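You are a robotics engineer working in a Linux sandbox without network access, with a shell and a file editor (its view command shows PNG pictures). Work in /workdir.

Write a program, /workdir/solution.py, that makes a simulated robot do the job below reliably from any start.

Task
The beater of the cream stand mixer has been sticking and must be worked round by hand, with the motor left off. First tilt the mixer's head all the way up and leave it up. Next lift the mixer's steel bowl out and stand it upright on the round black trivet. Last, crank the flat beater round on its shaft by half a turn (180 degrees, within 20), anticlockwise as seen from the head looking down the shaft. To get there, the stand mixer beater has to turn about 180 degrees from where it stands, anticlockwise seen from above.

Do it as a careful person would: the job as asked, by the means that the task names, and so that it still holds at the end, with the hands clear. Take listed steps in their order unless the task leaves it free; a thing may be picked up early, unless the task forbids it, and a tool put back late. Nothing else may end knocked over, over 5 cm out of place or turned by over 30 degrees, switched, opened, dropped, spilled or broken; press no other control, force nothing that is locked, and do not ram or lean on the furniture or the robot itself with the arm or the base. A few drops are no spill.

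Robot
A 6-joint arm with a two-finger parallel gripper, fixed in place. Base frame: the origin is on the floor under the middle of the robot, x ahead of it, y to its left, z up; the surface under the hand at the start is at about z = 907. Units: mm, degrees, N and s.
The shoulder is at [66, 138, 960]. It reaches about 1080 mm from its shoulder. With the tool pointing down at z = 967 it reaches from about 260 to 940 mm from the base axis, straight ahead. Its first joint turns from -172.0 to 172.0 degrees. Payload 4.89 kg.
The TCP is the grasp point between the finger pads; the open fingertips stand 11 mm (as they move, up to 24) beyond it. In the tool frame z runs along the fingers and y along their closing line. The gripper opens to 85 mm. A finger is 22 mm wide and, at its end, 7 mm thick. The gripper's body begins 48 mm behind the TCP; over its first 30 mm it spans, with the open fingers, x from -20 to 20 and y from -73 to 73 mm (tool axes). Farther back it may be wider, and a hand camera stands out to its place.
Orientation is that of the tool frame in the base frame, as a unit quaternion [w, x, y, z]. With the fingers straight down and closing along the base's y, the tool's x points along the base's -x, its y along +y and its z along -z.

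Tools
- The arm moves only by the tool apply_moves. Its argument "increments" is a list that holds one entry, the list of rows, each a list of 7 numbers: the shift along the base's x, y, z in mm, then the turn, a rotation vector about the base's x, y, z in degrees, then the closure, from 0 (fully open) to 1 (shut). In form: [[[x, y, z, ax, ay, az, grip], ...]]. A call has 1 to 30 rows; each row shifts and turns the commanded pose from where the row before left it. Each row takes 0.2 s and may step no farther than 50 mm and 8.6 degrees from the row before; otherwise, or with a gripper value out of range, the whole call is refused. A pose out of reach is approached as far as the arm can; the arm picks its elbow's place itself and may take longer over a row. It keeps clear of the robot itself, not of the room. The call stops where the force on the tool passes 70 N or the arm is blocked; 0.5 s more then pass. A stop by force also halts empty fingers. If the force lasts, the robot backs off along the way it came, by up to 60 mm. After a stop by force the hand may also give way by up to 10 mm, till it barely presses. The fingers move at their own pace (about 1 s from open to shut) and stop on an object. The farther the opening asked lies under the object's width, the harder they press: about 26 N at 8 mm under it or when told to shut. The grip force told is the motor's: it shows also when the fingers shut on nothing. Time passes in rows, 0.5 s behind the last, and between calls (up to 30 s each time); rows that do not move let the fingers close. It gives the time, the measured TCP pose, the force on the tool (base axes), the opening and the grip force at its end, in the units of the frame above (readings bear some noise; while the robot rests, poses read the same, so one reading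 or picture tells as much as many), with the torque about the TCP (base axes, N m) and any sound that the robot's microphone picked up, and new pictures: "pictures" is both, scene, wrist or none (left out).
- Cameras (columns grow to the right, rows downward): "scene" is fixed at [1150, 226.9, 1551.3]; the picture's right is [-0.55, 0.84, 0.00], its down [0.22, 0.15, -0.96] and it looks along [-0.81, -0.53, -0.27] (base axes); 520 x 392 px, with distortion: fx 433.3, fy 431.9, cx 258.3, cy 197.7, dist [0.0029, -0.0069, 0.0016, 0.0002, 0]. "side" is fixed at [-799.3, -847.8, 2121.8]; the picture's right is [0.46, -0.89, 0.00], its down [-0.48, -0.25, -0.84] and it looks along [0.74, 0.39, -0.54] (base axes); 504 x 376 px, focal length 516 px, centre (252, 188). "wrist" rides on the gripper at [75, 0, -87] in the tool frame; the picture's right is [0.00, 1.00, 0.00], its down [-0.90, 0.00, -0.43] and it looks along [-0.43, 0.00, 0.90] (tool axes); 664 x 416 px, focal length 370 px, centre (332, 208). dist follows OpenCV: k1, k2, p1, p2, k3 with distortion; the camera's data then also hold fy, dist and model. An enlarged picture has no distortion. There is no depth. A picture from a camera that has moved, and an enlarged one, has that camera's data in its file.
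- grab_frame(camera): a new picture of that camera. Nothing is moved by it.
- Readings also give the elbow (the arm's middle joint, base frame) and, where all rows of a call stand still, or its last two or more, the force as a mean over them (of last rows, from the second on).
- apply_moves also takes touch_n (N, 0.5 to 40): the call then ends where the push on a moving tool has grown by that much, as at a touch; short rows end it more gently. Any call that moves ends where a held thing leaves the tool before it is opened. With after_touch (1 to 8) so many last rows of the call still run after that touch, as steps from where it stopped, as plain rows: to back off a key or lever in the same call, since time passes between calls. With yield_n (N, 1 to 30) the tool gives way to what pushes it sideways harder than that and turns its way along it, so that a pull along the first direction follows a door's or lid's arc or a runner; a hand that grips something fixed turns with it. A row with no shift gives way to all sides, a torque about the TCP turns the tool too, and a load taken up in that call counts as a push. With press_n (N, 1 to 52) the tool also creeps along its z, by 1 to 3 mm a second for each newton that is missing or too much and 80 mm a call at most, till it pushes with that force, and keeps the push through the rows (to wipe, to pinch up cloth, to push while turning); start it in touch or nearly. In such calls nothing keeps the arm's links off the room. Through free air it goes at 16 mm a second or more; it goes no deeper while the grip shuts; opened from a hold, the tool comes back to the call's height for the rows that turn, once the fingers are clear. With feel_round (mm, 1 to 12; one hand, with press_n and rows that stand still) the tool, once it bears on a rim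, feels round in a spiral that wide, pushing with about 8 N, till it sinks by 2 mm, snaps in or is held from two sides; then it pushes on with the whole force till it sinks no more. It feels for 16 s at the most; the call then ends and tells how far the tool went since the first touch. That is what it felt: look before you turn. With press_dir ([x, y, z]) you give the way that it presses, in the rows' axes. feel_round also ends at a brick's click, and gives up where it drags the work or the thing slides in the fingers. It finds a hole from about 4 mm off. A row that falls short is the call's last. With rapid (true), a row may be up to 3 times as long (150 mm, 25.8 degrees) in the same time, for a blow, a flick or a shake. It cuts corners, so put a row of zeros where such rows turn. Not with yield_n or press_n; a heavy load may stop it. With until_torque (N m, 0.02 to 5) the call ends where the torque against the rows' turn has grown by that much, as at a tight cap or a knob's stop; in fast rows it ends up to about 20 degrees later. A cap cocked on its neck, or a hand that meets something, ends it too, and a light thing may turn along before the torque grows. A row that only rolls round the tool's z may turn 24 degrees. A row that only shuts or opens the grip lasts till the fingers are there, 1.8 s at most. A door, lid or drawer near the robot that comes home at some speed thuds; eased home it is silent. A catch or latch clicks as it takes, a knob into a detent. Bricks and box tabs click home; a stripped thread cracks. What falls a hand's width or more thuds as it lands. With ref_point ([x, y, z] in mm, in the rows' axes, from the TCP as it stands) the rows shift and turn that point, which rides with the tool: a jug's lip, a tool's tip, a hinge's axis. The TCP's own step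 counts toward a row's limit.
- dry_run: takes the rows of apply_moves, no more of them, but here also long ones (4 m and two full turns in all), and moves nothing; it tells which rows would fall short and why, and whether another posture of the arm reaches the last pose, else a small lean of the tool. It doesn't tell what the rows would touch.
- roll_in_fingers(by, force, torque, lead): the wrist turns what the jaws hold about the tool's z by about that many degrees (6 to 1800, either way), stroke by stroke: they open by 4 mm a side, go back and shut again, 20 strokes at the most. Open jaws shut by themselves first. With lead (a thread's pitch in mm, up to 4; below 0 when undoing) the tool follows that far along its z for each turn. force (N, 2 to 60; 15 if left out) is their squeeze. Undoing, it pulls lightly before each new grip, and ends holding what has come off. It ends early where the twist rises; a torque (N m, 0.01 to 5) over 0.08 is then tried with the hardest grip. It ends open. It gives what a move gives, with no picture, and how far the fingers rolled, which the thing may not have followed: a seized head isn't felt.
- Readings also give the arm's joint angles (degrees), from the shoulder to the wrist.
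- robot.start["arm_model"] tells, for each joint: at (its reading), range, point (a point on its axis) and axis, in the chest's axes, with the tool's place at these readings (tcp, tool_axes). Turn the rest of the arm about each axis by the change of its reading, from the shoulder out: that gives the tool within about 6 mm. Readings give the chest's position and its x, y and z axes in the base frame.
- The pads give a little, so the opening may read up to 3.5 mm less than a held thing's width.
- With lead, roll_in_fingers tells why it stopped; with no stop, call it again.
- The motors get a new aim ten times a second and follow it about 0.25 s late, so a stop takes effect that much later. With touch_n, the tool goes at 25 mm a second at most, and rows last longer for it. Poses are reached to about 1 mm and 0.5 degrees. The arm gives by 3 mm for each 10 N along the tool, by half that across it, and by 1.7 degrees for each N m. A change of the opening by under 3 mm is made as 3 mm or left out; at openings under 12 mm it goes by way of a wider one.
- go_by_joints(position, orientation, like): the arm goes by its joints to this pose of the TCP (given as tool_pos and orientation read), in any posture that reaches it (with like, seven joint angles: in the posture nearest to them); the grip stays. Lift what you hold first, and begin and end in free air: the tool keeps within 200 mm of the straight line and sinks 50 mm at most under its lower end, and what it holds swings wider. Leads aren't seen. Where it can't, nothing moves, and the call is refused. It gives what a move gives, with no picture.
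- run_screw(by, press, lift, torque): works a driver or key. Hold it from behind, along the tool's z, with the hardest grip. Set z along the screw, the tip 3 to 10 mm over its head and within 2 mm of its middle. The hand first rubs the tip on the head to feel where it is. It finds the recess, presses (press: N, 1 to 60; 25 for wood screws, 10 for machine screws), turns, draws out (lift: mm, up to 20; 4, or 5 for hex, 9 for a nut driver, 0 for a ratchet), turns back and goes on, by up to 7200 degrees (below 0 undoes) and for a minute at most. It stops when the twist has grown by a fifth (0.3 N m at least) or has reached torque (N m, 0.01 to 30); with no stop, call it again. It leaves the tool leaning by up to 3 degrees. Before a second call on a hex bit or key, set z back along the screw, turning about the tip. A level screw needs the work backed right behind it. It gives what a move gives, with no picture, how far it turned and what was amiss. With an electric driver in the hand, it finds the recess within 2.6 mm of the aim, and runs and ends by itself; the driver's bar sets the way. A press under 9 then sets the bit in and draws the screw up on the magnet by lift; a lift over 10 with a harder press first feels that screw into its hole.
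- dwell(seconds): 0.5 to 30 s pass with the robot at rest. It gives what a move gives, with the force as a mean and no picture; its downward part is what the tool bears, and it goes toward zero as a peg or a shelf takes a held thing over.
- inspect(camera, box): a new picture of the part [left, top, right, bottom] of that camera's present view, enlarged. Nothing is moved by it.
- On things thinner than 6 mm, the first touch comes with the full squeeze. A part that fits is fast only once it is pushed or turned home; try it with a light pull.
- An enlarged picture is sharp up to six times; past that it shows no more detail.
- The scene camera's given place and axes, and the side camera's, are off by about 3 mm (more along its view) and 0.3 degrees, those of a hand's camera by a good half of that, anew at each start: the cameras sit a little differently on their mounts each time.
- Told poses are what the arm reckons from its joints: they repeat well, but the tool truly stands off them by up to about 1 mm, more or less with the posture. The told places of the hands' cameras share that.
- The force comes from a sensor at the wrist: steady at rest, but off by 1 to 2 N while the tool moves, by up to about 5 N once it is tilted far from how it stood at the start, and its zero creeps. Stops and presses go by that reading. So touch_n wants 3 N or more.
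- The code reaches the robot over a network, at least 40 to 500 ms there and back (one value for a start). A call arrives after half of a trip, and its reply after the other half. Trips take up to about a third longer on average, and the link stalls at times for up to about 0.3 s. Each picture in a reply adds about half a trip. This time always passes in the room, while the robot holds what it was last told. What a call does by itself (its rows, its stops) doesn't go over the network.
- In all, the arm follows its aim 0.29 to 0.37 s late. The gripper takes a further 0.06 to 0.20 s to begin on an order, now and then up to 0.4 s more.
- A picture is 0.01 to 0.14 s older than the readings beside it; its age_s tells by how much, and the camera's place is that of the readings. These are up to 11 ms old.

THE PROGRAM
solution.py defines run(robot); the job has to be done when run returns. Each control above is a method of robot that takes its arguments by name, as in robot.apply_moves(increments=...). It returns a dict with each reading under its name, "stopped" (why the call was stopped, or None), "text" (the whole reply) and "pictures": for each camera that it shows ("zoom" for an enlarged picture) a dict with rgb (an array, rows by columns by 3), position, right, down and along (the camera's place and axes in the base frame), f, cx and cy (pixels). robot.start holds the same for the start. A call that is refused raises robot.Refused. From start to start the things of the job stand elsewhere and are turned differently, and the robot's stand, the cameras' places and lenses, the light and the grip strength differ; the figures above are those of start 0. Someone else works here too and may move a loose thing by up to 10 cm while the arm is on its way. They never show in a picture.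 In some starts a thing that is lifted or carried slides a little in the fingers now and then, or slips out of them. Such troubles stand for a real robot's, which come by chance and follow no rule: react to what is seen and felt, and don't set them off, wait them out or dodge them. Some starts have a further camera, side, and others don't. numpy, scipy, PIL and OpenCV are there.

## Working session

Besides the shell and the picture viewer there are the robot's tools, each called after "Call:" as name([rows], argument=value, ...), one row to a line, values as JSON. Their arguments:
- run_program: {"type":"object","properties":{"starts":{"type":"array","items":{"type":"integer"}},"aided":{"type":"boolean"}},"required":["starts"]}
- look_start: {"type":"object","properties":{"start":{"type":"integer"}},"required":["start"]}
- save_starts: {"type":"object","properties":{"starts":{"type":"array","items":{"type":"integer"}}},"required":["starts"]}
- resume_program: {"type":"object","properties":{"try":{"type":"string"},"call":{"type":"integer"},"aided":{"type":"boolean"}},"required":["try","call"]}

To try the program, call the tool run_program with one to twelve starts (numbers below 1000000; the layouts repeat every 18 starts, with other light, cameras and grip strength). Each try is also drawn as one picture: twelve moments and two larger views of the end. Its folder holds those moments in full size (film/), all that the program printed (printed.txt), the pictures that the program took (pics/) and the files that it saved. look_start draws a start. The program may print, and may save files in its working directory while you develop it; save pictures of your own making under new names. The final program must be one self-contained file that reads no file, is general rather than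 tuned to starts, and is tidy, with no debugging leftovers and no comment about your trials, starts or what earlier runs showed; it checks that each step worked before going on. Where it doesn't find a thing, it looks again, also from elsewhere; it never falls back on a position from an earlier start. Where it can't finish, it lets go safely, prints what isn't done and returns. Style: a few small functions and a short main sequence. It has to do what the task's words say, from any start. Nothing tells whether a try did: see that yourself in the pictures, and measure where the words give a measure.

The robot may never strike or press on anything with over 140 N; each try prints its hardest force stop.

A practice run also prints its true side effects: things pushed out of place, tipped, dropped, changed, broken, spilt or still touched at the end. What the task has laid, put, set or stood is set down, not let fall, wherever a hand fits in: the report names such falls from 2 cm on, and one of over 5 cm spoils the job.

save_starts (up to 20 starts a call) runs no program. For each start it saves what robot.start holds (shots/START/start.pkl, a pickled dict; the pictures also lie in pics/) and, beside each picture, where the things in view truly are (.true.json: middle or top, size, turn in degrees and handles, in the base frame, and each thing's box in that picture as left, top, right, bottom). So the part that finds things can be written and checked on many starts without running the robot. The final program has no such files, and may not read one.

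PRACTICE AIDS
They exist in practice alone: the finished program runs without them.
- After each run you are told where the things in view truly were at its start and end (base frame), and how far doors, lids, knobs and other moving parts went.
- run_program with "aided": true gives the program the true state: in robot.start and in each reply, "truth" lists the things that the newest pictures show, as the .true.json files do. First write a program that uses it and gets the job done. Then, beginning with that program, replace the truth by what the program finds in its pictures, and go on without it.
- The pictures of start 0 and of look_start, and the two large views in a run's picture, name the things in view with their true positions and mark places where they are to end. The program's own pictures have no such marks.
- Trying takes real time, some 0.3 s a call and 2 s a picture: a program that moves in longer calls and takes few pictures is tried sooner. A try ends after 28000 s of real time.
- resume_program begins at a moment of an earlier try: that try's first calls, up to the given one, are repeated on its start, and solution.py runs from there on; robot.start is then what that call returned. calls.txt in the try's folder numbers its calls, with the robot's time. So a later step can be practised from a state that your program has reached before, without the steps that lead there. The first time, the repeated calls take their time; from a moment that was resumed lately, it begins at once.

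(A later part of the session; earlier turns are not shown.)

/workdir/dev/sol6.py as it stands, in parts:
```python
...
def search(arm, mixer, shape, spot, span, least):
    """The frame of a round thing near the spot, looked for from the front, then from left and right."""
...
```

```bash
cd /workdir && for s in 314 311; do echo == $s; awk '/f05_TRIVET/{p=1} p' runs/027_start$s/log.txt | sed -E 's/ T \[[^]]*\]//' | cut -c1-190 | head -75; done
```

```text
== 314
   FIT f05_TRIVET score 0.98  at [ 271.5 -345.1  931. ] off [75.3 22.8  0. ] tilt 0 yaw 0.0 head 129.8
21 42 move<_move<look_down p [515, -236, 1326] F [1.7, 1.6, -0.2] w 84.8 0.1 q [-46, -9, 0, 80, 93, 83, -17]  
   FIT f06_RIM score 0.81  at [ 643.5 -303.6 1102.9] off [-0.9  0.5 21.9] tilt 0 yaw 0.0 head 129.8
23 47 move<_move<pick_bowl p [535, -327, 1132] F [-0.3, -0.1, -1.4] w 31.9 0.1 q [-61, 23, 0, 66, 53, 59, 29]  
24 51 move<_move<pick_bowl p [547, -282, 1087] F [-0.8, -0.6, -1.4] w 31.9 0.1 q [-58, 20, 0, 77, 62, 58, 32]  
25 53 grip<pick_bowl<carry_bowl p [547, -282, 1087] F [-0.9, -0.3, -0.6] w 7.2 23.5 q [-58, 20, 0, 77, 62, 58, 33]  
      TRUE mixer bowl [627.0, -318.0, 1029.0] 2 -143.0
26 55 move<_move<pick_bowl p [539, -280, 1104] F [-1.2, -0.6, -7.5] w 7.6 23.1 q [-59, 18, 0, 77, 60, 58, 32]  
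      TRUE mixer bowl [611.0, -315.0, 1035.0] 6 -145.0
27 60 move<_move<carry_bowl p [134, -436, 1091] F [-2.1, -1.7, -7.6] w 7.9 24.0 q [-96, 19, 0, 75, 49, 94, -10]  
      TRUE mixer bowl [213.0, -449.0, 1022.0] 6 -128.0
28 63 move<_move<release_bowl p [133, -437, 1062] F [-2.0, -2.1, -3.4] w 6.5 23.3 q [-96, 19, 0, 79, 53, 94, -11] stopped in row 9: the force on the tool changed by as much as was aske 
      TRUE mixer bowl [220.0, -444.0, 1004.0] 4 -125.0
29 66 grip<release_bowl<carry_bowl p [134, -436, 1062] F [-1.7, -3.3, -2.3] w 32.9 1.6 q [-96, 19, 0, 79, 53, 94, -10]  
      TRUE mixer bowl [208.0, -470.0, 990.0] 28 -141.0
30 68 move<_move<release_bowl p [89, -486, 1164] F [-1.9, -1.2, -2.0] w 31.9 0.0 q [-99, 26, 0, 54, 36, 97, -13]  
      TRUE mixer bowl [182.0, -472.0, 986.0] 36 -136.0
31 71 move<_move<look_down p [264, -278, 1322] F [0.2, -0.5, 0.1] w 85.2 0.0 q [-62, -25, 0, 91, 84, 111, 0]  
      TRUE mixer bowl [182.0, -473.0, 986.0] 37 -136.0
   FIT f07_RIM score 0.42 REJECT at [ 191.8 -462.7 1048.5] off [ -1.1  52.5 -32.5] tilt 21 yaw -1.0 head 128.8
33 74 move<_move<look_down p [450, -231, 1323] F [-2.8, -3.1, 0.0] w 85.2 0.1 q [-28, 15, 0, 51, 34, 130, 49]  
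35 78 move<_move<look_down p [229, -514, 1187] F [-1.5, -1.1, -1.0] w 85.2 0.1 q [-88, 28, 0, 45, 38, 86, -26]  
   FIT f08_RIM score 0.55  at [ 172.9 -504.5 1056.4] off [-21.1  93.8 -24.6] tilt 37 yaw 4.7 head 134.4
37 90 move<_move<look_down p [264, -266, 1303] F [-0.5, -0.8, 0.0] w 85.2 0.1 q [-66, -23, 0, 88, 75, 104, 0]  
   FIT f09_TRIVET_FRONT score 0.93  at [ 270.9 -345.2  931. ] off [ 84.7 -33.9   0. ] tilt 0 yaw -0.0 head 86.7
39 93 move<_move<pick_bowl p [178, -343, 1243] F [-0.7, -1.5, -0.4] w 32.4 0.1 q [-91, -10, 0, 82, 58, 92, -8]  out of reach, approached as far as the arm can: row 5 (row 5: the arm would me
40 94 grip<release_bowl<carry_bowl p [178, -343, 1243] F [-0.8, -1.0, -0.5] w 32.4 0.1 q [-91, -10, 0, 82, 58, 92, -8]  
41 95 move<_move<release_bowl p [178, -343, 1243] F [-0.9, -1.3, -0.5] w 32.4 0.1 q [-91, -10, 0, 82, 58, 92, -8]  out of reach, approached as far as the arm can: row 1 (row 1: the arm would
42 97 move<_move<look_down p [200, -357, 1324] F [0.6, -0.8, 0.2] w 85.2 0.0 q [-82, -24, 0, 91, 90, 101, -10]  
   FIT f10_RIM score 0.45 REJECT at [ 200.3 -651.4 1061.2] off [-130.4   72.9  -19.8] tilt 13 yaw 0.1 head 129.9
44 101 move<_move<look_down p [446, -235, 1335] F [-2.3, -3.3, -0.7] w 85.2 0.0 q [-27, 15, 0, 50, 30, 134, 57]  
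46 105 move<_move<look_down p [192, -553, 1189] F [-1.9, -1.5, -0.7] w 85.2 0.0 q [-87, 22, 0, 54, 58, 97, -8]  
   FIT f11_RIM score 0.55  at [ 173.1 -504.2 1056.7] off [  0.2  -0.4 -24.3] tilt 37 yaw 4.7 head 134.5
48 120 move<_move<look_down p [309, -181, 1303] F [-0.3, -0.8, 0.9] w 85.2 0.1 q [-47, -23, 0, 86, 67, 109, 10]  
   FIT f12_TRIVET_FRONT score 0.89  at [ 272.2 -344.3  931. ] off [ 1.  -1.3  0. ] tilt 0 yaw -0.0 head 86.9
50 123 move<_move<pick_bowl p [181, -307, 1237] F [-1.2, -1.1, -0.7] w 31.9 0.1 q [-91, -9, 0, 81, 49, 92, 2]  out of reach, approached as far as the arm can: row 8 (row 8: the arm would mee
51 124 grip<release_bowl<carry_bowl p [181, -307, 1237] F [-1.4, -1.0, -0.6] w 31.9 0.1 q [-91, -9, 0, 81, 49, 92, 2]  
52 125 move<_move<release_bowl p [181, -307, 1237] F [-1.3, -1.3, -0.7] w 31.9 0.0 q [-91, -9, 0, 81, 49, 92, 2]  out of reach, approached as far as the arm can: row 1 (row 1: the arm would 
53 127 move<_move<look_down p [182, -309, 1240] F [-1.4, -1.0, -0.8] w 85.2 0.0 q [-91, -10, 0, 81, 50, 92, 2]  out of reach, approached as far as the arm can: row 1 (row 1: the arm would me
   FIT f13_RIM score 0.36 REJECT at [ 157.2 -337.5 1067.5] off [138.2 -94.5 -13.5] tilt 19 yaw 0.3 head 130.1
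55 131 move<_move<look_down p [446, -235, 1335] F [-3.0, -3.6, -1.1] w 85.2 0.0 q [-27, 15, 0, 50, 30, 134, 57]  
57 136 move<_move<look_down p [193, -553, 1189] F [-2.0, -1.0, -1.0] w 85.2 0.1 q [-87, 22, 0, 54, 58, 97, -8]  
   FIT f14_RIM score 0.40  at [ 192.2 -472.4 1058.8] off [ 12.1 -35.1 -22.2] tilt 31 yaw 1.6 head 131.4
59 150 move<_move<look_down p [308, -180, 1302] F [-0.5, -0.6, 0.2] w 85.2 0.2 q [-46, -23, 0, 87, 68, 109, 10]  
   FIT f15_TRIVET_FRONT score 0.89  at [ 271.6 -344.1  931. ] off [0.1 0.6 0. ] tilt 0 yaw -0.0 head 87.4
61 153 move<_move<pick_bowl p [129, -377, 1224] F [-1.4, -1.1, -0.5] w 31.6 0.1 q [-94, -9, 0, 85, 66, 99, -1]  out of reach, approached as far as the arm can: row 8 (row 8: the arm would me
62 155 grip<release_bowl<carry_bowl p [128, -377, 1224] F [-1.7, -1.1, -0.5] w 31.6 0.1 q [-94, -9, 0, 85, 66, 99, -1]  
63 156 move<_move<release_bowl p [128, -377, 1225] F [-1.0, -0.9, -0.9] w 31.6 0.0 q [-94, -9, 0, 84, 66, 99, -1]  out of reach, approached as far as the arm can: row 1 (row 1: the arm would
64 158 move<_move<look_down p [226, -324, 1322] F [0.5, -0.5, 0.4] w 84.8 0.1 q [-74, -25, 0, 91, 88, 106, -5]  
   FIT f16_RIM score 0.45 REJECT at [ 185.1 -458.1 1067.2] off [ 15.6  -3.7 -13.8] tilt 20 yaw 0.8 head 130.6
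66 162 move<_move<look_down p [447, -234, 1331] F [-2.7, -3.1, -0.6] w 84.8 0.0 q [-28, 15, 0, 50, 31, 132, 54]  
68 165 move<_move<look_down p [205, -537, 1184] F [-1.8, -1.0, -0.9] w 84.8 0.0 q [-88, 25, 0, 50, 49, 93, -13]  
   FIT f17_RIM score 0.58  at [ 172.7 -504.1 1056.5] off [-11.8  35.3 -24.5] tilt 37 yaw 4.7 head 134.5
70 180 move<_move<look_down p [308, -179, 1302] F [-0.3, -1.0, 0.5] w 84.8 0.2 q [-46, -23, 0, 87, 68, 109, 10]  
   FIT f18_TRIVET_FRONT score 0.83  at [ 272.4 -344.2  931. ] off [-0.1 -0.8  0. ] tilt 0 yaw -0.0 head 87.2
72 183 move<_move<pick_bowl p [181, -305, 1238] F [-1.3, -1.2, -1.2] w 31.6 0.1 q [-92, -10, 0, 82, 49, 91, 2]  out of reach, approached as far as the arm can: row 8 (row 8: the arm would me
73 184 grip<release_bowl<carry_bowl p [181, -304, 1238] F [-1.2, -1.1, -1.2] w 31.6 0.0 q [-91, -10, 0, 82, 49, 91, 2]  
74 185 move<_move<release_bowl p [181, -304, 1238] F [-1.3, -1.2, -1.2] w 31.6 0.1 q [-91, -10, 0, 82, 49, 91, 2]  out of reach, approached as far as the arm can: row 1 (row 1: the arm would
75 188 move<_move<look_down p [200, -357, 1324] F [0.1, -0.4, 0.0] w 85.2 0.1 q [-82, -24, 0, 91, 90, 101, -9]  
   FIT f19_RIM score 0.43 REJECT at [ 188.8 -463.2 1060. ] off [ 21.1 -38.6 -21. ] tilt 20 yaw -1.2 head 128.6
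77 191 move<_move<look_down p [446, -234, 1336] F [-2.9, -2.9, -0.6] w 85.2 0.0 q [-27, 15, 0, 50, 30, 134, 57]  
79 195 move<_move<look_down p [192, -554, 1188] F [-2.4, -1.0, -0.1] w 85.2 0.0 q [-87, 22, 0, 54, 58, 97, -8]  
   FIT f20_RIM score 0.56  at [ 173.2 -504.3 1056.6] off [ -0.5  -0.2 -24.4] tilt 37 yaw 4.8 head 134.6
81 209 move<_move<look_down p [308, -180, 1302] F [-0.5, -0.8, 0.2] w 85.2 0.0 q [-46, -23, 0, 87, 67, 109, 10]  
   FIT f21_TRIVET_FRONT score 0.87  at [ 271.8 -344.1  931. ] off [0.1 0.6 0. ] tilt 0 yaw -0.0 head 87.4
83 213 move<_move<pick_bowl p [64, -437, 1159] F [-0.2, 0.0, -2.3] w 31.9 0.2 q [-109, 20, 0, 65, 35, 88, -5]  out of reach, approached as far as the arm can: row 12 (row 12: the arm would m
84 214 grip<release_bowl<carry_bowl p [65, -437, 1159] F [0.0, -0.1, -2.4] w 31.9 0.0 q [-108, 20, 0, 66, 35, 88, -5]  
85 216 move<_move<release_bowl p [14, -474, 1244] F [-0.6, -0.2, -2.0] w 31.9 0.0 q [-112, 31, 0, 37, 17, 90, -7]  out of reach, approached as far as the arm can: row 4 (row 4: the arm would
86 218 move<_move<look_down p [13, -474, 1243] F [-0.9, -0.4, -2.1] w 84.8 0.0 q [-112, 31, 0, 37, 17, 90, -7]  out of reach, approached as far as the arm can: row 1 (row 1: the arm would me
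   FIT f22_RIM score 0.47 REJECT at [ 164.1 -489.  1085.8] off [17.6 -2.8  4.8] tilt 11 yaw -0.1 head 129.7
88 223 move<_move<look_down p [447, -235, 1337] F [-2.3, -3.2, -0.9] w 84.8 0.1 q [-27, 16, 0, 49, 30, 134, 57]  
90 226 move<_move<look_down p [192, -554, 1188] F [-1.8, -0.7, -0.2] w 84.8 0.0 q [-87, 22, 0, 54, 58, 97, -8]  
   FIT f23_RIM score 0.59  at [ 172.9 -504.  1056.5] off [  0.4   0.1 -24.5] tilt 37 yaw 4.7 head 134.5
92 239 move<_move<look_down p [310, -179, 1302] F [-0.3, -1.2, 0.5] w 84.8 0.0 q [-46, -23, 0, 87, 68, 109, 11]  
   FIT f24_TRIVET_FRONT score 0.87  at [ 271.5 -344.   931. ] off [0.1 0.3 0. ] tilt 0 yaw -0.0 head 87.0
== 311
   FIT f05_TRIVET score 0.87  at [ 436.8 -365.4  936. ] off [-16.4  37.6   0. ] tilt 0 yaw -0.0 head 141.1
21 41 move<_move<look_down p [590, -142, 1331] F [0.2, 0.0, -0.4] w 85.1 0.0 q [-32, -4, 0, 75, 93, 84, -15]  
   FIT f06_RIM score 0.78  at [ 731.1 -182.5 1107.3] off [-0.7  0.4 21.2] tilt 1 yaw 0.0 head 141.1
23 47 move<_move<pick_bowl p [629, -230, 1136] F [-1.1, -0.2, 0.8] w 32.0 0.0 q [-47, 28, 0, 58, 51, 58, 31]  
24 50 move<_move<pick_bowl p [633, -183, 1091] F [-1.0, -0.3, 1.2] w 32.0 0.0 q [-44, 24, 0, 70, 62, 56, 34]  
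25 52 grip<pick_bowl<carry_bowl p [633, -182, 1091] F [-2.0, 0.2, 1.0] w 7.7 43.2 q [-44, 24, 0, 70, 61, 56, 34]  
      TRUE mixer bowl [718.0, -201.0, 1034.0] 2 -132.0
26 54 move<_move<pick_bowl p [624, -182, 1109] F [-0.4, -0.1, -5.5] w 8.0 42.9 q [-45, 23, 0, 70, 59, 57, 33]  
      TRUE mixer bowl [705.0, -200.0, 1047.0] 3 -133.0
27 58 move<_move<carry_bowl p [337, -337, 1096] F [-0.3, -0.3, -4.7] w 6.1 42.8 q [-64, 18, 0, 76, 50, 98, -14]  
      TRUE mixer bowl [410.0, -295.0, 1030.0] 2 -88.0
28 60 move<_move<release_bowl p [337, -337, 1074] F [-0.3, -0.2, -2.9] w 5.6 41.7 q [-64, 18, 0, 79, 53, 98, -15] stopped in row 7: the force on the tool changed by as much as was aske 
      TRUE mixer bowl [412.0, -292.0, 1011.0] 2 -87.0
29 62 grip<release_bowl<carry_bowl p [337, -337, 1074] F [-0.8, 0.1, 2.2] w 32.0 0.0 q [-64, 18, 0, 79, 52, 98, -15]  
      TRUE mixer bowl [409.0, -286.0, 1011.0] 3 -84.0
30 64 move<_move<release_bowl p [331, -403, 1176] F [-0.2, 0.5, 0.8] w 32.0 0.1 q [-67, 26, 0, 53, 34, 100, -17]  
      TRUE mixer bowl [398.0, -256.0, 1011.0] 27 -81.0
31 67 move<_move<look_down p [372, -120, 1325] F [1.1, -0.2, 0.2] w 84.8 0.0 q [-27, -25, 0, 90, 80, 114, 4]  
      TRUE mixer bowl [399.0, -265.0, 1008.0] 20 -80.0
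   FIT f07_RIM score 0.81  at [ 385.3 -222.7 1071. ] off [ 48.9 -22.5 -15. ] tilt 23 yaw 2.0 head 143.1
33 69 move<_move<look_down p [366, -110, 1309] F [0.8, -0.6, 0.9] w 84.8 0.0 q [-32, -23, 0, 86, 72, 106, 4]  
   FIT f08_TRIVET_FRONT score 0.42 REJECT at [ 382.5 -261.3  936. ] off [18.6 21.2  0. ] tilt 0 yaw 0.0 head 113.8
35 72 move<_move<look_down p [545, -119, 1292] F [0.5, 0.1, 0.9] w 84.8 0.0 q [-18, 19, 0, 44, 41, 113, 27]  
   FIT f09_TRIVET_FRONT score 0.56  at [ 353.3 -250.8  936. ] off [-10.3  58.3   0. ] tilt 0 yaw -0.0 head 61.3
37 76 move<_move<pick_bowl p [364, -316, 1136] F [0.2, -0.5, 1.1] w 32.0 0.2 q [-54, 6, 0, 84, 66, 108, -15]  
38 79 move<_move<pick_bowl p [335, -308, 1079] F [0.0, 0.0, 1.4] w 32.0 0.2 q [-56, 2, 0, 96, 75, 108, -18]  
39 82 grip<pick_bowl<carry_bowl p [335, -308, 1078] F [0.3, 0.2, -0.3] w 7.2 42.8 q [-56, 2, 0, 96, 76, 109, -17]  
      TRUE mixer bowl [396.0, -263.0, 1007.0] 19 -78.0
40 84 move<_move<pick_bowl p [330, -316, 1116] F [0.3, -0.4, -5.5] w 6.1 42.6 q [-57, 2, 0, 91, 70, 109, -19]  
      TRUE mixer bowl [385.0, -276.0, 1017.0] 19 -79.0
41 87 move<_move<carry_bowl p [296, -330, 1094] F [-0.1, -0.6, -2.8] w 7.2 43.0 q [-64, 13, 0, 83, 53, 107, -23]  
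      TRUE mixer bowl [338.0, -267.0, 999.0] 8 -82.0
42 89 move<_move<release_bowl p [296, -330, 1074] F [0.2, 0.3, -2.5] w 5.1 41.1 q [-64, 14, 0, 86, 56, 107, -23] stopped in row 7: the force on the tool changed by as much as was aske 
      TRUE mixer bowl [349.0, -257.0, 994.0] 5 -83.0
43 91 grip<release_bowl<carry_bowl p [296, -330, 1074] F [-0.8, -0.7, 1.3] w 32.0 0.0 q [-64, 14, 0, 86, 56, 107, -23]  
      TRUE mixer bowl [348.0, -252.0, 993.0] 0 -80.0
44 92 move<_move<release_bowl p [306, -396, 1175] F [-0.5, 0.3, 1.7] w 32.0 0.1 q [-66, 22, 0, 60, 38, 108, -25]  
45 95 move<_move<look_down p [345, -93, 1322] F [1.6, -0.8, 0.9] w 85.1 0.2 q [-21, -25, 0, 89, 71, 119, 14]  
   FIT f10_RIM score 0.86  at [ 344.6 -233.7 1067.6] off [ 16.9  -8.3 -18.4] tilt 1 yaw -0.0 head 141.1
47 98 move<_move<look_down p [341, -82, 1307] F [1.2, -0.6, 0.8] w 85.1 0.2 q [-27, -24, 0, 86, 66, 109, 12]  
   FIT f11_TRIVET_FRONT score 0.53 REJECT at [ 342.  -250.1  936. ] off [ 3.6 10.8  0. ] tilt 0 yaw -0.0 head 104.4
49 100 move<_move<look_down p [531, -118, 1290] F [0.5, -0.3, 1.8] w 85.1 0.0 q [-20, 22, 0, 40, 33, 111, 31]  
   FIT f12_TRIVET_FRONT score 0.48 REJECT at [ 262.5 -263.5  936. ] off [-69.4  60.    0. ] tilt 0 yaw 0.0 head 48.8
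51 104 move<_move<look_down p [373, -443, 1198] F [-1.1, 0.2, 1.2] w 85.1 0.1 q [-70, 35, 0, 35, 28, 87, -39]  
   FIT f13_TRIVET_FRONT score 0.97  at [ 437.1 -369.   936. ] off [108.1  96.3   0. ] tilt 0 yaw -0.0 head -96.4
53 106 move<_move<pick_bowl p [282, -326, 1098] F [-0.9, -0.5, 1.7] w 31.7 0.1 q [-71, 13, 0, 83, 49, 97, -11]  
54 110 move<_move<pick_bowl p [260, -283, 1052] F [-0.7, -0.4, 1.3] w 31.7 0.0 q [-72, 7, 0, 96, 57, 97, -11]  
55 113 grip<pick_bowl<carry_bowl p [260, -284, 1052] F [-2.0, -0.4, 1.1] w 8.0 42.6 q [-72, 7, 0, 96, 58, 97, -11]  
      TRUE mixer bowl [348.0, -255.0, 993.0] 1 -81.0
56 115 move<_move<pick_bowl p [252, -290, 1072] F [-0.2, -0.4, -1.7] w 5.1 16.3 q [-74, 7, 0, 94, 54, 97, -13]  
      TRUE mixer bowl [339.0, -254.0, 995.0] 3 -75.0
57 118 move<_move<carry_bowl p [345, -333, 1094] F [-0.9, 0.6, -5.3] w 3.2 38.5 q [-81, 8, 0, 90, 57, 67, 20]  
      TRUE mixer bowl [445.0, -338.0, 1021.0] 31 -122.0
      TRUE trivet [458.0, -396.0, 936.0] None -128.0
58 120 move<_move<release_bowl p [345, -333, 1082] F [-0.4, 0.3, -4.2] w 2.9 38.6 q [-81, 8, 0, 92, 59, 66, 18] stopped in row 5: the force on the tool changed by as much as was aske 
      TRUE mixer bowl [447.0, -339.0, 1011.0] 31 -121.0
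59 121 grip<release_bowl<carry_bowl p [345, -333, 1082] F [-0.6, 0.3, 0.8] w 32.0 0.0 q [-81, 8, 0, 92, 58, 67, 19]  
      TRUE mixer bowl [444.0, -351.0, 1008.0] 38 -124.0
60 123 move<_move<release_bowl p [284, -360, 1184] F [-0.8, -0.1, 0.3] w 32.0 0.1 q [-88, 8, 0, 76, 41, 71, 14]  
      TRUE mixer bowl [446.0, -352.0, 1008.0] 39 -125.0
61 127 move<_move<look_down p [373, -232, 1330] F [0.5, 0.0, -0.1] w 85.1 0.2 q [-51, -23, 0, 90, 90, 99, -11]  
   FIT f14_RIM score 0.42 REJECT at [ 378.8 -498.6 1104.2] off [-36.8 138.5  18.2] tilt 16 yaw 1.1 head 142.2
63 130 move<_move<look_down p [549, -144, 1322] F [1.1, -0.3, 1.5] w 85.1 0.0 q [-14, 18, 0, 46, 42, 130, 37]  
65 134 move<_move<look_down p [405, -465, 1215] F [-0.7, 0.3, 0.4] w 85.1 0.1 q [-75, 30, 0, 40, 36, 70, -42]  
   FIT f15_RIM score 0.69  at [ 438.3 -383.9 1077.5] off [-11.2  11.8  -8.5] tilt 39 yaw 4.2 head 145.3
67 147 move<_move<look_down p [367, -226, 1312] F [0.4, 0.4, -0.1] w 85.1 0.2 q [-53, -20, 0, 85, 78, 96, -10]  
   FIT f16_TRIVET_FRONT score 0.34 REJECT at [ 452.9 -412.3  936. ] off [-45.3   8.6   0. ] tilt 0 yaw 0.0 head 120.8
69 149 move<_move<look_down p [552, -133, 1307] F [0.7, 0.0, 1.1] w 85.1 0.2 q [-17, 17, 0, 48, 47, 120, 32]  
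   FIT f17_TRIVET_FRONT score 0.41 REJECT at [ 521.2 -348.5  936. ] off [ 43.3 -75.    0. ] tilt 0 yaw 0.0 head 73.7
71 153 move<_move<look_down p [390, -480, 1204] F [-0.4, 0.4, 0.1] w 85.1 0.1 q [-74, 27, 0, 45, 46, 79, -35]  
   FIT f18_TRIVET_FRONT score 0.82  at [ 457.  -395.5  936. ] off [ 4.1 32.9  0. ] tilt 0 yaw 0.0 head -135.9
73 156 move<_move<pick_bowl p [328, -408, 1091] F [-1.3, 0.4, 0.5] w 32.0 0.0 q [-83, 20, 0, 76, 48, 70, 2]  
74 160 move<_move<pick_bowl p [346, -361, 1050] F [-1.1, -0.1, 1.1] w 31.7 0.1 q [-81, 16, 0, 88, 56, 68, 4]  
75 162 grip<pick_bowl<carry_bowl p [346, -362, 1049] F [-2.3, -0.3, 1.1] w 5.1 41.2 q [-81, 16, 0, 88, 56, 68, 4]  
      TRUE mixer bowl [446.0, -356.0, 1008.0] 38 -127.0
```

View /workdir/runs/027_start314/film.png

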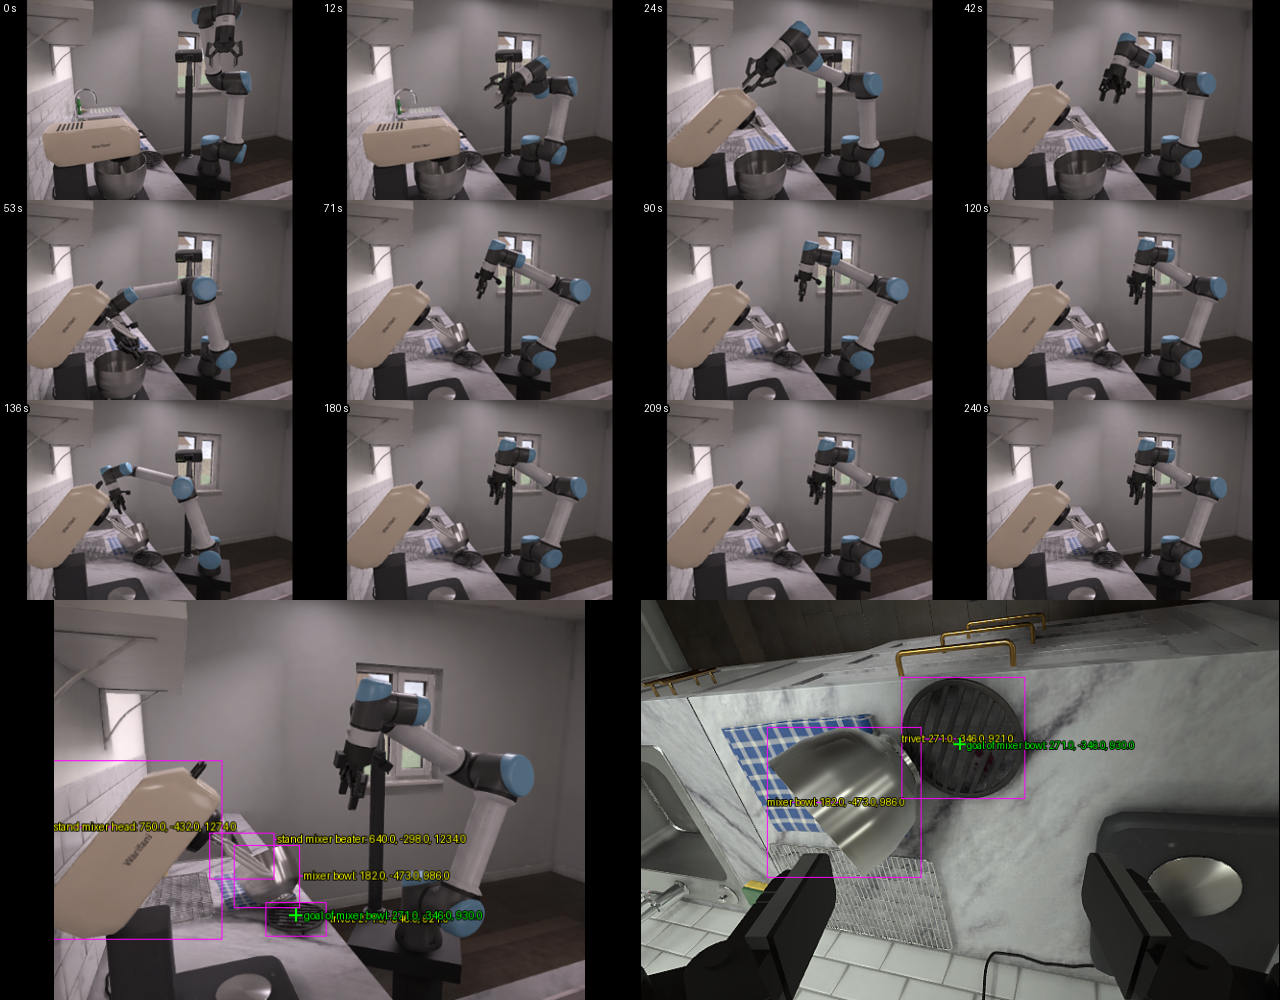

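```bash
cd /workdir && cat > dev/slides.py <<'EOF'
import sys,re,glob
for d in sorted(glob.glob('/workdir/runs/0*_start*')):
    if int(d.split('/')[-1][:3])<int(sys.argv[1]): continue
    try: L=open(d+'/log.txt').read().split('\n')
    except Exception: continue
    idx=[i for i,l in enumerate(L) if 'grip<pick' in l]
    for n,i in enumerate(idx):
        rows=[l for l in L[i:i+12] if ' w ' in l and ' F [' in l][:4]
        v=[(float(re.search(r' w (\S+) (\S+)',l).group(1)),float(re.search(r' w (\S+) (\S+)',l).group(2)),float(re.search(r'F \[.*?, .*?, (.*?)\]',l).group(1))) for l in rows]
        if len(v)<4: continue
        odd = min(x[0] for x in v)<4.6 or min(x[1] for x in v)<0.8*max(x[1] for x in v) or v[1][2]-v[0][2]>-3.5 or v[2][2]-v[0][2]>-3.5
        if odd: print(d.split('/')[-1],n,v)
EOF
python3 dev/slides.py 15
```

```text
015_start1000 0 [(8.5, 21.2, 0.5), (9.7, 20.6, -4.8), (5.3, 19.2, 0.0), (3.2, 16.6, 0.3)]
015_start1005 0 [(6.9, 36.9, 1.3), (7.3, 36.9, -4.7), (3.3, 33.1, 0.7), (2.6, 32.8, 0.3)]
019_start1002 0 [(6.4, 36.5, -0.4), (6.4, 36.9, 0.6), (6.4, 36.7, 1.9), (5.8, 34.8, 2.5)]
019_start1019 2 [(6.8, 38.0, 0.4), (7.2, 37.9, -5.6), (3.2, 33.5, -5.3), (3.2, 34.0, -4.1)]
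020_start1016 0 [(7.8, 30.3, 3.6), (8.4, 30.3, -3.3), (2.8, 25.0, 1.6), (2.8, 25.4, 2.8)]
020_start1019 0 [(5.5, 36.8, 0.5), (5.5, 36.8, -5.9), (4.8, 35.6, -5.5), (4.5, 35.0, -4.5)]
024_start300 0 [(6.5, 27.9, 2.4), (6.5, 27.8, -5.8), (4.3, 25.7, -6.4), (15.2, 2.6, -0.7)]
024_start301 0 [(6.8, 28.2, 0.7), (7.2, 27.5, -6.2), (2.9, 23.7, -0.5), (14.8, 1.7, 0.5)]
024_start302 0 [(5.9, 30.9, 0.4), (5.9, 31.1, -5.6), (5.9, 31.3, -6.3), (14.0, 0.0, 0.0)]
024_start303 0 [(7.9, 35.6, -0.4), (8.6, 35.9, -6.6), (8.6, 35.6, -6.1), (14.8, 1.1, 0.1)]
024_start304 0 [(6.8, 35.8, 1.0), (7.2, 35.9, -5.7), (5.2, 34.5, -5.7), (14.0, 0.7, 0.7)]
024_start305 0 [(6.9, 32.7, 3.2), (6.9, 32.9, -3.6), (6.9, 32.4, -3.2), (14.4, 0.6, 3.2)]
025_start300 0 [(6.5, 27.3, 1.1), (6.8, 27.8, -6.1), (6.8, 27.3, -5.7), (14.3, 0.0, -0.3)]
025_start300 1 [(6.8, 27.4, 0.3), (7.8, 27.5, -6.7), (3.1, 24.0, 0.7), (3.1, 23.8, 0.8)]
025_start301 0 [(7.2, 28.1, 0.3), (7.5, 27.6, -6.2), (6.8, 27.9, -6.3), (14.8, 1.2, -0.3)]
025_start301 1 [(3.6, 24.4, -0.2), (4.0, 25.0, -6.2), (3.2, 24.0, -5.7), (3.2, 24.8, -5.0)]
025_start304 0 [(6.8, 35.8, 1.3), (6.8, 35.8, -5.8), (6.8, 35.7, -5.7), (14.4, 0.4, 0.8)]
025_start305 0 [(7.1, 32.4, 3.1), (7.1, 32.7, -3.4), (7.1, 32.7, -4.1), (14.0, 0.0, 1.9)]
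027_start311 1 [(7.2, 42.8, -0.3), (6.1, 42.6, -5.5), (7.2, 43.0, -2.8), (5.1, 41.1, -2.5)]
027_start311 2 [(8.0, 42.6, 1.1), (5.1, 16.3, -1.7), (3.2, 38.5, -5.3), (2.9, 38.6, -4.2)]
027_start312 0 [(5.6, 33.5, 0.2), (6.0, 33.1, -6.7), (4.8, 31.8, -6.2), (4.4, 31.1, -5.6)]
027_start312 1 [(5.2, 32.7, 0.6), (5.6, 32.5, -6.7), (4.8, 31.5, -7.3), (4.4, 31.8, -4.4)]
027_start316 1 [(2.7, 22.9, 2.1), (3.1, 22.8, -5.4), (3.1, 22.6, -5.3), (2.7, 22.6, -2.7)]
```

```bash
cd /workdir && cat dev/sol.py dev/dbg.py > solution.py
```

```text
(no output)
```

Call:
run_program(starts=[1000,1005,1016,2012,2013,2014,2015,2016,2017,2018,2019,2020])

```text
start 1000: the program ran to its end; ended at 153 s after 68 calls; force stops 0; side effects: none; picture: runs/028_start1000/film.png
truly, at the start (base frame, mm): stand mixer head middle [762.0, -291.0, 1196.0], turned to -0.0 degrees (shut 0.0, open 50.0); mixer bowl middle [691.0, -249.0, 1026.0], turned -133.0 degrees; trivet top [521.0, -424.0, 929.0], turned -127.0 degrees; stand mixer beater middle [703.0, -235.0, 1038.0], turned to 0.0 degrees (shut 0.0, open 180.0)
truly, at the end (base frame, mm): stand mixer head middle [824.0, -349.0, 1272.0], turned to 49.9 degrees (shut 0.0, open 50.0); mixer bowl middle [502.0, -426.0, 1004.0], turned -157.0 degrees; trivet top [521.0, -424.0, 929.0], turned -127.0 degrees; stand mixer beater middle [698.0, -230.0, 1232.0], turned to 180.6 degrees (shut 0.0, open 180.0); stand mixer speed dial middle [810.0, -436.0, 1217.0], turned to 0.0 degrees (shut 0.0, open 120.0); stand mixer middle [754.0, -283.0, 1023.0], turned -133.0 degrees
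truly, parts that move: stand mixer head turns from 0 (shut) to 50 (open) degrees: -0 at the start, -0 to 50 on the way, 49.9 at the end; stand mixer beater turns from 0 (shut) to 180 (open) degrees: 0 at the start, 0 to 180.6 on the way, 180.6 at the end; stand mixer speed dial turns from 0 (shut) to 120 (open) degrees: 0 at the start, 0 to 0 on the way, 0 at the end; wall unit top drawer slides from 0 (shut) to 420 (open) mm: 0 at the start, 0 to 0 on the way, 0 at the end
Done: the head is up, the bowl is on the trivet and the beater has made half a turn.

start 1005: the program ran to its end; ended at 148 s after 70 calls; force stops 0; side effects: none; picture: runs/028_start1005/film.png
truly, at the start (base frame, mm): stand mixer head middle [755.0, -353.0, 1192.0], turned to -0.0 degrees (shut 0.0, open 50.0); mixer bowl middle [686.0, -307.0, 1022.0], turned -137.0 degrees; trivet top [354.0, -395.0, 924.0], turned -131.0 degrees; stand mixer beater middle [699.0, -294.0, 1033.0], turned to 0.0 degrees (shut 0.0, open 180.0)
truly, at the end (base frame, mm): stand mixer head middle [813.0, -415.0, 1268.0], turned to 50.0 degrees (shut 0.0, open 50.0); mixer bowl middle [341.0, -409.0, 999.0], turned -120.0 degrees; trivet top [354.0, -395.0, 924.0], turned -131.0 degrees; stand mixer beater middle [695.0, -289.0, 1228.0], turned to 179.4 degrees (shut 0.0, open 180.0); stand mixer speed dial middle [794.0, -502.0, 1212.0], turned to 0.0 degrees (shut 0.0, open 120.0); stand mixer middle [747.0, -345.0, 1018.0], turned -137.0 degrees
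truly, parts that move: stand mixer head turns from 0 (shut) to 50 (open) degrees: -0 at the start, -0 to 50 on the way, 50 at the end; stand mixer beater turns from 0 (shut) to 180 (open) degrees: 0 at the start, 0 to 179.5 on the way, 179.4 at the end; stand mixer speed dial turns from 0 (shut) to 120 (open) degrees: 0 at the start, 0 to 0 on the way, 0 at the end; wall unit top drawer slides from 0 (shut) to 420 (open) mm: 0 at the start, 0 to 0 on the way, 0 at the end
Done: the head is up, the bowl is on the trivet and the beater has made half a turn.

start 1016: the program ran to its end; ended at 164 s after 68 calls; force stops 0; side effects: none; picture: runs/028_start1016/film.png
truly, at the start (base frame, mm): stand mixer head middle [696.0, -366.0, 1198.0], turned to -0.0 degrees (shut 0.0, open 50.0); mixer bowl middle [630.0, -315.0, 1028.0], turned -140.0 degrees; trivet top [271.0, -346.0, 930.0], turned 104.0 degrees; stand mixer beater middle [644.0, -304.0, 1040.0], turned to 0.0 degrees (shut 0.0, open 180.0)
truly, at the end (base frame, mm): stand mixer head middle [750.0, -432.0, 1274.0], turned to 50.0 degrees (shut 0.0, open 50.0); mixer bowl middle [268.0, -358.0, 1006.0], turned -90.0 degrees; trivet top [271.0, -346.0, 930.0], turned 104.0 degrees; stand mixer beater middle [640.0, -298.0, 1234.0], turned to 179.5 degrees (shut 0.0, open 180.0); stand mixer speed dial middle [726.0, -516.0, 1219.0], turned to 0.0 degrees (shut 0.0, open 120.0); stand mixer middle [689.0, -358.0, 1024.0], turned -140.0 degrees
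truly, parts that move: stand mixer head turns from 0 (shut) to 50 (open) degrees: -0 at the start, -0 to 50 on the way, 50 at the end; stand mixer beater turns from 0 (shut) to 180 (open) degrees: 0 at the start, -0.2 to 179.5 on the way, 179.5 at the end; stand mixer speed dial turns from 0 (shut) to 120 (open) degrees: 0 at the start, 0 to 0 on the way, 0 at the end; wall unit top drawer slides from 0 (shut) to 420 (open) mm: 0 at the start, 0 to 0 on the way, 0 at the end
Done: the head is up, the bowl is on the trivet and the beater has made half a turn.

start 2012: the program ran to its end; ended at 161 s after 70 calls; force stops 0; side effects: none; picture: runs/028_start2012/film.png
truly, at the start (base frame, mm): stand mixer head middle [672.0, -401.0, 1203.0], turned to -0.0 degrees (shut 0.0, open 50.0); mixer bowl middle [605.0, -353.0, 1033.0], turned -139.0 degrees; trivet top [381.0, -475.0, 936.0], turned -44.0 degrees; stand mixer beater middle [618.0, -341.0, 1045.0], turned to 0.0 degrees (shut 0.0, open 180.0)
truly, at the end (base frame, mm): stand mixer head middle [728.0, -466.0, 1279.0], turned to 50.0 degrees (shut 0.0, open 50.0); mixer bowl middle [373.0, -466.0, 1011.0], turned -136.0 degrees; trivet top [381.0, -475.0, 936.0], turned -44.0 degrees; stand mixer beater middle [614.0, -335.0, 1239.0], turned to 179.5 degrees (shut 0.0, open 180.0); stand mixer speed dial middle [705.0, -551.0, 1224.0], turned to 0.0 degrees (shut 0.0, open 120.0); stand mixer middle [664.0, -393.0, 1030.0], turned -139.0 degrees
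truly, parts that move: stand mixer head turns from 0 (shut) to 50 (open) degrees: -0 at the start, -0 to 50 on the way, 50 at the end; stand mixer beater turns from 0 (shut) to 180 (open) degrees: 0 at the start, -0.2 to 179.6 on the way, 179.5 at the end; stand mixer speed dial turns from 0 (shut) to 120 (open) degrees: 0 at the start, 0 to 0 on the way, 0 at the end; wall unit top drawer slides from 0 (shut) to 420 (open) mm: 0 at the start, 0 to 0 on the way, 0 at the end
Done: the head is up, the bowl is on the trivet and the beater has made half a turn.

start 2013: the program ran to its end; ended at 165 s after 68 calls; force stops 0; side effects: none; picture: runs/028_start2013/film.png
truly, at the start (base frame, mm): stand mixer head middle [755.0, -353.0, 1192.0], turned to -0.0 degrees (shut 0.0, open 50.0); mixer bowl middle [686.0, -307.0, 1022.0], turned -137.0 degrees; trivet top [354.0, -395.0, 924.0], turned -131.0 degrees; stand mixer beater middle [699.0, -294.0, 1033.0], turned to 0.0 degrees (shut 0.0, open 180.0)
truly, at the end (base frame, mm): stand mixer head middle [813.0, -415.0, 1268.0], turned to 50.0 degrees (shut 0.0, open 50.0); mixer bowl middle [344.0, -406.0, 999.0], turned -119.0 degrees; trivet top [354.0, -395.0, 924.0], turned -131.0 degrees; stand mixer beater middle [695.0, -289.0, 1228.0], turned to 179.7 degrees (shut 0.0, open 180.0); stand mixer speed dial middle [794.0, -502.0, 1212.0], turned to 0.0 degrees (shut 0.0, open 120.0); stand mixer middle [747.0, -345.0, 1018.0], turned -137.0 degrees
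truly, parts that move: stand mixer head turns from 0 (shut) to 50 (open) degrees: -0 at the start, -0 to 50 on the way, 50 at the end; stand mixer beater turns from 0 (shut) to 180 (open) degrees: 0 at the start, 0 to 179.7 on the way, 179.7 at the end; stand mixer speed dial turns from 0 (shut) to 120 (open) degrees: 0 at the start, 0 to 0 on the way, 0 at the end; wall unit top drawer slides from 0 (shut) to 420 (open) mm: 0 at the start, 0 to 0 on the way, 0 at the end
Done: the head is up, the bowl is on the trivet and the beater has made half a turn.

start 2014: the program ran to its end; ended at 152 s after 68 calls; force stops 0; side effects: none; picture: runs/028_start2014/film.png
truly, at the start (base frame, mm): stand mixer head middle [759.0, -384.0, 1199.0], turned to -0.0 degrees (shut 0.0, open 50.0); mixer bowl middle [689.0, -340.0, 1029.0], turned -135.0 degrees; trivet top [531.0, -509.0, 931.0], turned 127.0 degrees; stand mixer beater middle [702.0, -327.0, 1040.0], turned to 0.0 degrees (shut 0.0, open 180.0)
truly, at the end (base frame, mm): stand mixer head middle [820.0, -444.0, 1275.0], turned to 50.0 degrees (shut 0.0, open 50.0); mixer bowl middle [513.0, -516.0, 1006.0], turned -155.0 degrees; trivet top [531.0, -509.0, 931.0], turned 127.0 degrees; stand mixer beater middle [697.0, -322.0, 1235.0], turned to 179.1 degrees (shut 0.0, open 180.0); stand mixer speed dial middle [804.0, -530.0, 1219.0], turned to 0.0 degrees (shut 0.0, open 120.0); stand mixer middle [752.0, -376.0, 1025.0], turned -135.0 degrees
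truly, parts that move: stand mixer head turns from 0 (shut) to 50 (open) degrees: -0 at the start, -0 to 50 on the way, 50 at the end; stand mixer beater turns from 0 (shut) to 180 (open) degrees: 0 at the start, 0 to 179.1 on the way, 179.1 at the end; stand mixer speed dial turns from 0 (shut) to 120 (open) degrees: 0 at the start, 0 to 0 on the way, 0 at the end; wall unit top drawer slides from 0 (shut) to 420 (open) mm: 0 at the start, 0 to 0 on the way, 0 at the end
Done: the head is up, the bowl is on the trivet and the beater has made half a turn.

start 2015: the program ran to its end; ended at 137 s after 68 calls; force stops 0; side effects: none; picture: runs/028_start2015/film.png
truly, at the start (base frame, mm): stand mixer head middle [756.0, -321.0, 1197.0], turned to -0.0 degrees (shut 0.0, open 50.0); mixer bowl middle [684.0, -280.0, 1027.0], turned -132.0 degrees; trivet top [390.0, -392.0, 929.0], turned 36.0 degrees; stand mixer beater middle [696.0, -267.0, 1038.0], turned to 0.0 degrees (shut 0.0, open 180.0)
truly, at the end (base frame, mm): stand mixer head middle [820.0, -378.0, 1273.0], turned to 50.0 degrees (shut 0.0, open 50.0); mixer bowl middle [373.0, -408.0, 1004.0], turned -122.0 degrees; trivet top [390.0, -392.0, 929.0], turned 36.0 degrees; stand mixer beater middle [691.0, -262.0, 1233.0], turned to 180.5 degrees (shut 0.0, open 180.0); stand mixer speed dial middle [808.0, -465.0, 1218.0], turned to 0.0 degrees (shut 0.0, open 120.0); stand mixer middle [748.0, -314.0, 1023.0], turned -132.0 degrees
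truly, parts that move: stand mixer head turns from 0 (shut) to 50 (open) degrees: -0 at the start, -0 to 50 on the way, 50 at the end; stand mixer beater turns from 0 (shut) to 180 (open) degrees: 0 at the start, 0 to 180.5 on the way, 180.5 at the end; stand mixer speed dial turns from 0 (shut) to 120 (open) degrees: 0 at the start, 0 to 0 on the way, 0 at the end; wall unit top drawer slides from 0 (shut) to 420 (open) mm: 0 at the start, 0 to 0 on the way, 0 at the end
Done: the head is up, the bowl is on the trivet and the beater has made half a turn.

start 2016: the program ran to its end; ended at 149 s after 70 calls; force stops 0; side effects: none; picture: runs/028_start2016/film.png
truly, at the start (base frame, mm): stand mixer head middle [673.0, -419.0, 1191.0], turned to -0.0 degrees (shut 0.0, open 50.0); mixer bowl middle [609.0, -367.0, 1021.0], turned -142.0 degrees; trivet top [311.0, -395.0, 924.0], turned -140.0 degrees; stand mixer beater middle [623.0, -356.0, 1033.0], turned to 0.0 degrees (shut 0.0, open 180.0)
truly, at the end (base frame, mm): stand mixer head middle [726.0, -486.0, 1267.0], turned to 50.0 degrees (shut 0.0, open 50.0); mixer bowl middle [310.0, -396.0, 999.0], turned -107.0 degrees; trivet top [311.0, -395.0, 924.0], turned -140.0 degrees; stand mixer beater middle [619.0, -350.0, 1227.0], turned to 179.1 degrees (shut 0.0, open 180.0); stand mixer speed dial middle [699.0, -570.0, 1212.0], turned to 0.0 degrees (shut 0.0, open 120.0); stand mixer middle [666.0, -410.0, 1018.0], turned -142.0 degrees; trivet middle [311.0, -395.0, 915.0], turned -140.0 degrees
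truly, parts that move: stand mixer head turns from 0 (shut) to 50 (open) degrees: -0 at the start, -0 to 50 on the way, 50 at the end; stand mixer beater turns from 0 (shut) to 180 (open) degrees: 0 at the start, -0.2 to 179.1 on the way, 179.1 at the end; stand mixer speed dial turns from 0 (shut) to 120 (open) degrees: 0 at the start, 0 to 0 on the way, 0 at the end; wall unit top drawer slides from 0 (shut) to 420 (open) mm: 0 at the start, 0 to 0 on the way, 0 at the end
Done: the head is up, the bowl is on the trivet and the beater has made half a turn.

start 2017: the program ran to its end; ended at 137 s after 68 calls; force stops 0; side effects: none; picture: runs/028_start2017/film.png
truly, at the start (base frame, mm): stand mixer head middle [752.0, -261.0, 1196.0], turned to -0.0 degrees (shut 0.0, open 50.0); mixer bowl middle [678.0, -224.0, 1026.0], turned -130.0 degrees; trivet top [368.0, -314.0, 929.0], turned 83.0 degrees; stand mixer beater middle [690.0, -210.0, 1038.0], turned to 0.0 degrees (shut 0.0, open 180.0)
truly, at the end (base frame, mm): stand mixer head middle [818.0, -316.0, 1272.0], turned to 50.0 degrees (shut 0.0, open 50.0); mixer bowl middle [364.0, -331.0, 1004.0], turned -92.0 degrees; trivet top [368.0, -314.0, 929.0], turned 83.0 degrees; stand mixer beater middle [685.0, -205.0, 1232.0], turned to 179.1 degrees (shut 0.0, open 180.0); stand mixer speed dial middle [809.0, -404.0, 1217.0], turned to 0.0 degrees (shut 0.0, open 120.0); stand mixer middle [744.0, -255.0, 1023.0], turned -130.0 degrees
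truly, parts that move: stand mixer head turns from 0 (shut) to 50 (open) degrees: -0 at the start, -0 to 50 on the way, 50 at the end; stand mixer beater turns from 0 (shut) to 180 (open) degrees: 0 at the start, 0 to 179.1 on the way, 179.1 at the end; stand mixer speed dial turns from 0 (shut) to 120 (open) degrees: 0 at the start, 0 to 0 on the way, 0 at the end; wall unit top drawer slides from 0 (shut) to 420 (open) mm: 0 at the start, 0 to 0 on the way, 0 at the end
Done: the head is up, the bowl is on the trivet and the beater has made half a turn.

start 2018: the program ran to its end; ended at 140 s after 68 calls; force stops 0; side effects: none; picture: runs/028_start2018/film.png
truly, at the start (base frame, mm): stand mixer head middle [735.0, -418.0, 1193.0], turned to -0.0 degrees (shut 0.0, open 50.0); mixer bowl middle [667.0, -371.0, 1023.0], turned -138.0 degrees; trivet top [365.0, -430.0, 926.0], turned 76.0 degrees; stand mixer beater middle [680.0, -358.0, 1035.0], turned to 0.0 degrees (shut 0.0, open 180.0)
truly, at the end (base frame, mm): stand mixer head middle [792.0, -481.0, 1269.0], turned to 50.0 degrees (shut 0.0, open 50.0); mixer bowl middle [352.0, -446.0, 1001.0], turned -130.0 degrees; trivet top [365.0, -430.0, 926.0], turned 76.0 degrees; stand mixer beater middle [676.0, -353.0, 1229.0], turned to 179.6 degrees (shut 0.0, open 180.0); stand mixer speed dial middle [772.0, -567.0, 1214.0], turned to 0.0 degrees (shut 0.0, open 120.0); stand mixer middle [728.0, -410.0, 1020.0], turned -138.0 degrees; trivet middle [365.0, -430.0, 917.0], turned 76.0 degrees
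truly, parts that move: stand mixer head turns from 0 (shut) to 50 (open) degrees: -0 at the start, -0 to 50 on the way, 50 at the end; stand mixer beater turns from 0 (shut) to 180 (open) degrees: 0 at the start, 0 to 179.6 on the way, 179.6 at the end; stand mixer speed dial turns from 0 (shut) to 120 (open) degrees: 0 at the start, 0 to 0 on the way, 0 at the end; wall unit top drawer slides from 0 (shut) to 420 (open) mm: 0 at the start, 0 to 0 on the way, 0 at the end
Done: the head is up, the bowl is on the trivet and the beater has made half a turn.

start 2019: the program ran to its end; ended at 159 s after 68 calls; force stops 0; side effects: none; picture: runs/028_start2019/film.png
truly, at the start (base frame, mm): stand mixer head middle [748.0, -309.0, 1202.0], turned to -0.0 degrees (shut 0.0, open 50.0); mixer bowl middle [675.0, -269.0, 1032.0], turned -132.0 degrees; trivet top [326.0, -354.0, 934.0], turned 162.0 degrees; stand mixer beater middle [687.0, -255.0, 1043.0], turned to 0.0 degrees (shut 0.0, open 180.0)
truly, at the end (base frame, mm): stand mixer head middle [811.0, -366.0, 1278.0], turned to 50.0 degrees (shut 0.0, open 50.0); mixer bowl middle [321.0, -371.0, 1009.0], turned -99.0 degrees; trivet top [326.0, -354.0, 934.0], turned 162.0 degrees; stand mixer beater middle [682.0, -250.0, 1238.0], turned to 179.9 degrees (shut 0.0, open 180.0); stand mixer speed dial middle [799.0, -454.0, 1222.0], turned to 0.0 degrees (shut 0.0, open 120.0); stand mixer middle [739.0, -302.0, 1028.0], turned -132.0 degrees
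truly, parts that move: stand mixer head turns from 0 (shut) to 50 (open) degrees: -0 at the start, -0 to 50 on the way, 50 at the end; stand mixer beater turns from 0 (shut) to 180 (open) degrees: 0 at the start, 0 to 180.1 on the way, 179.9 at the end; stand mixer speed dial turns from 0 (shut) to 120 (open) degrees: 0 at the start, 0 to 0 on the way, 0 at the end; wall unit top drawer slides from 0 (shut) to 420 (open) mm: 0 at the start, 0 to 0 on the way, 0 at the end
Done: the head is up, the bowl is on the trivet and the beater has made half a turn.

start 2020: the program ran to its end; ended at 151 s after 68 calls; force stops 0; side effects: none; picture: runs/028_start2020/film.png
truly, at the start (base frame, mm): stand mixer head middle [737.0, -379.0, 1193.0], turned to -0.0 degrees (shut 0.0, open 50.0); mixer bowl middle [668.0, -333.0, 1023.0], turned -137.0 degrees; trivet top [399.0, -421.0, 926.0], turned -139.0 degrees; stand mixer beater middle [681.0, -320.0, 1035.0], turned to 0.0 degrees (shut 0.0, open 180.0)
truly, at the end (base frame, mm): stand mixer head middle [795.0, -441.0, 1269.0], turned to 50.0 degrees (shut 0.0, open 50.0); mixer bowl middle [391.0, -433.0, 1001.0], turned -131.0 degrees; trivet top [399.0, -421.0, 926.0], turned -139.0 degrees; stand mixer beater middle [677.0, -315.0, 1229.0], turned to 178.6 degrees (shut 0.0, open 180.0); stand mixer speed dial middle [776.0, -527.0, 1214.0], turned to 0.0 degrees (shut 0.0, open 120.0); stand mixer middle [729.0, -371.0, 1020.0], turned -137.0 degrees; trivet middle [399.0, -421.0, 917.0], turned -139.0 degrees
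truly, parts that move: stand mixer head turns from 0 (shut) to 50 (open) degrees: -0 at the start, -0 to 50 on the way, 50 at the end; stand mixer beater turns from 0 (shut) to 180 (open) degrees: 0 at the start, 0 to 178.7 on the way, 178.6 at the end; stand mixer speed dial turns from 0 (shut) to 120 (open) degrees: 0 at the start, 0 to 0 on the way, 0 at the end; wall unit top drawer slides from 0 (shut) to 420 (open) mm: 0 at the start, 0 to 0 on the way, 0 at the end
Done: the head is up, the bowl is on the trivet and the beater has made half a turn.
```

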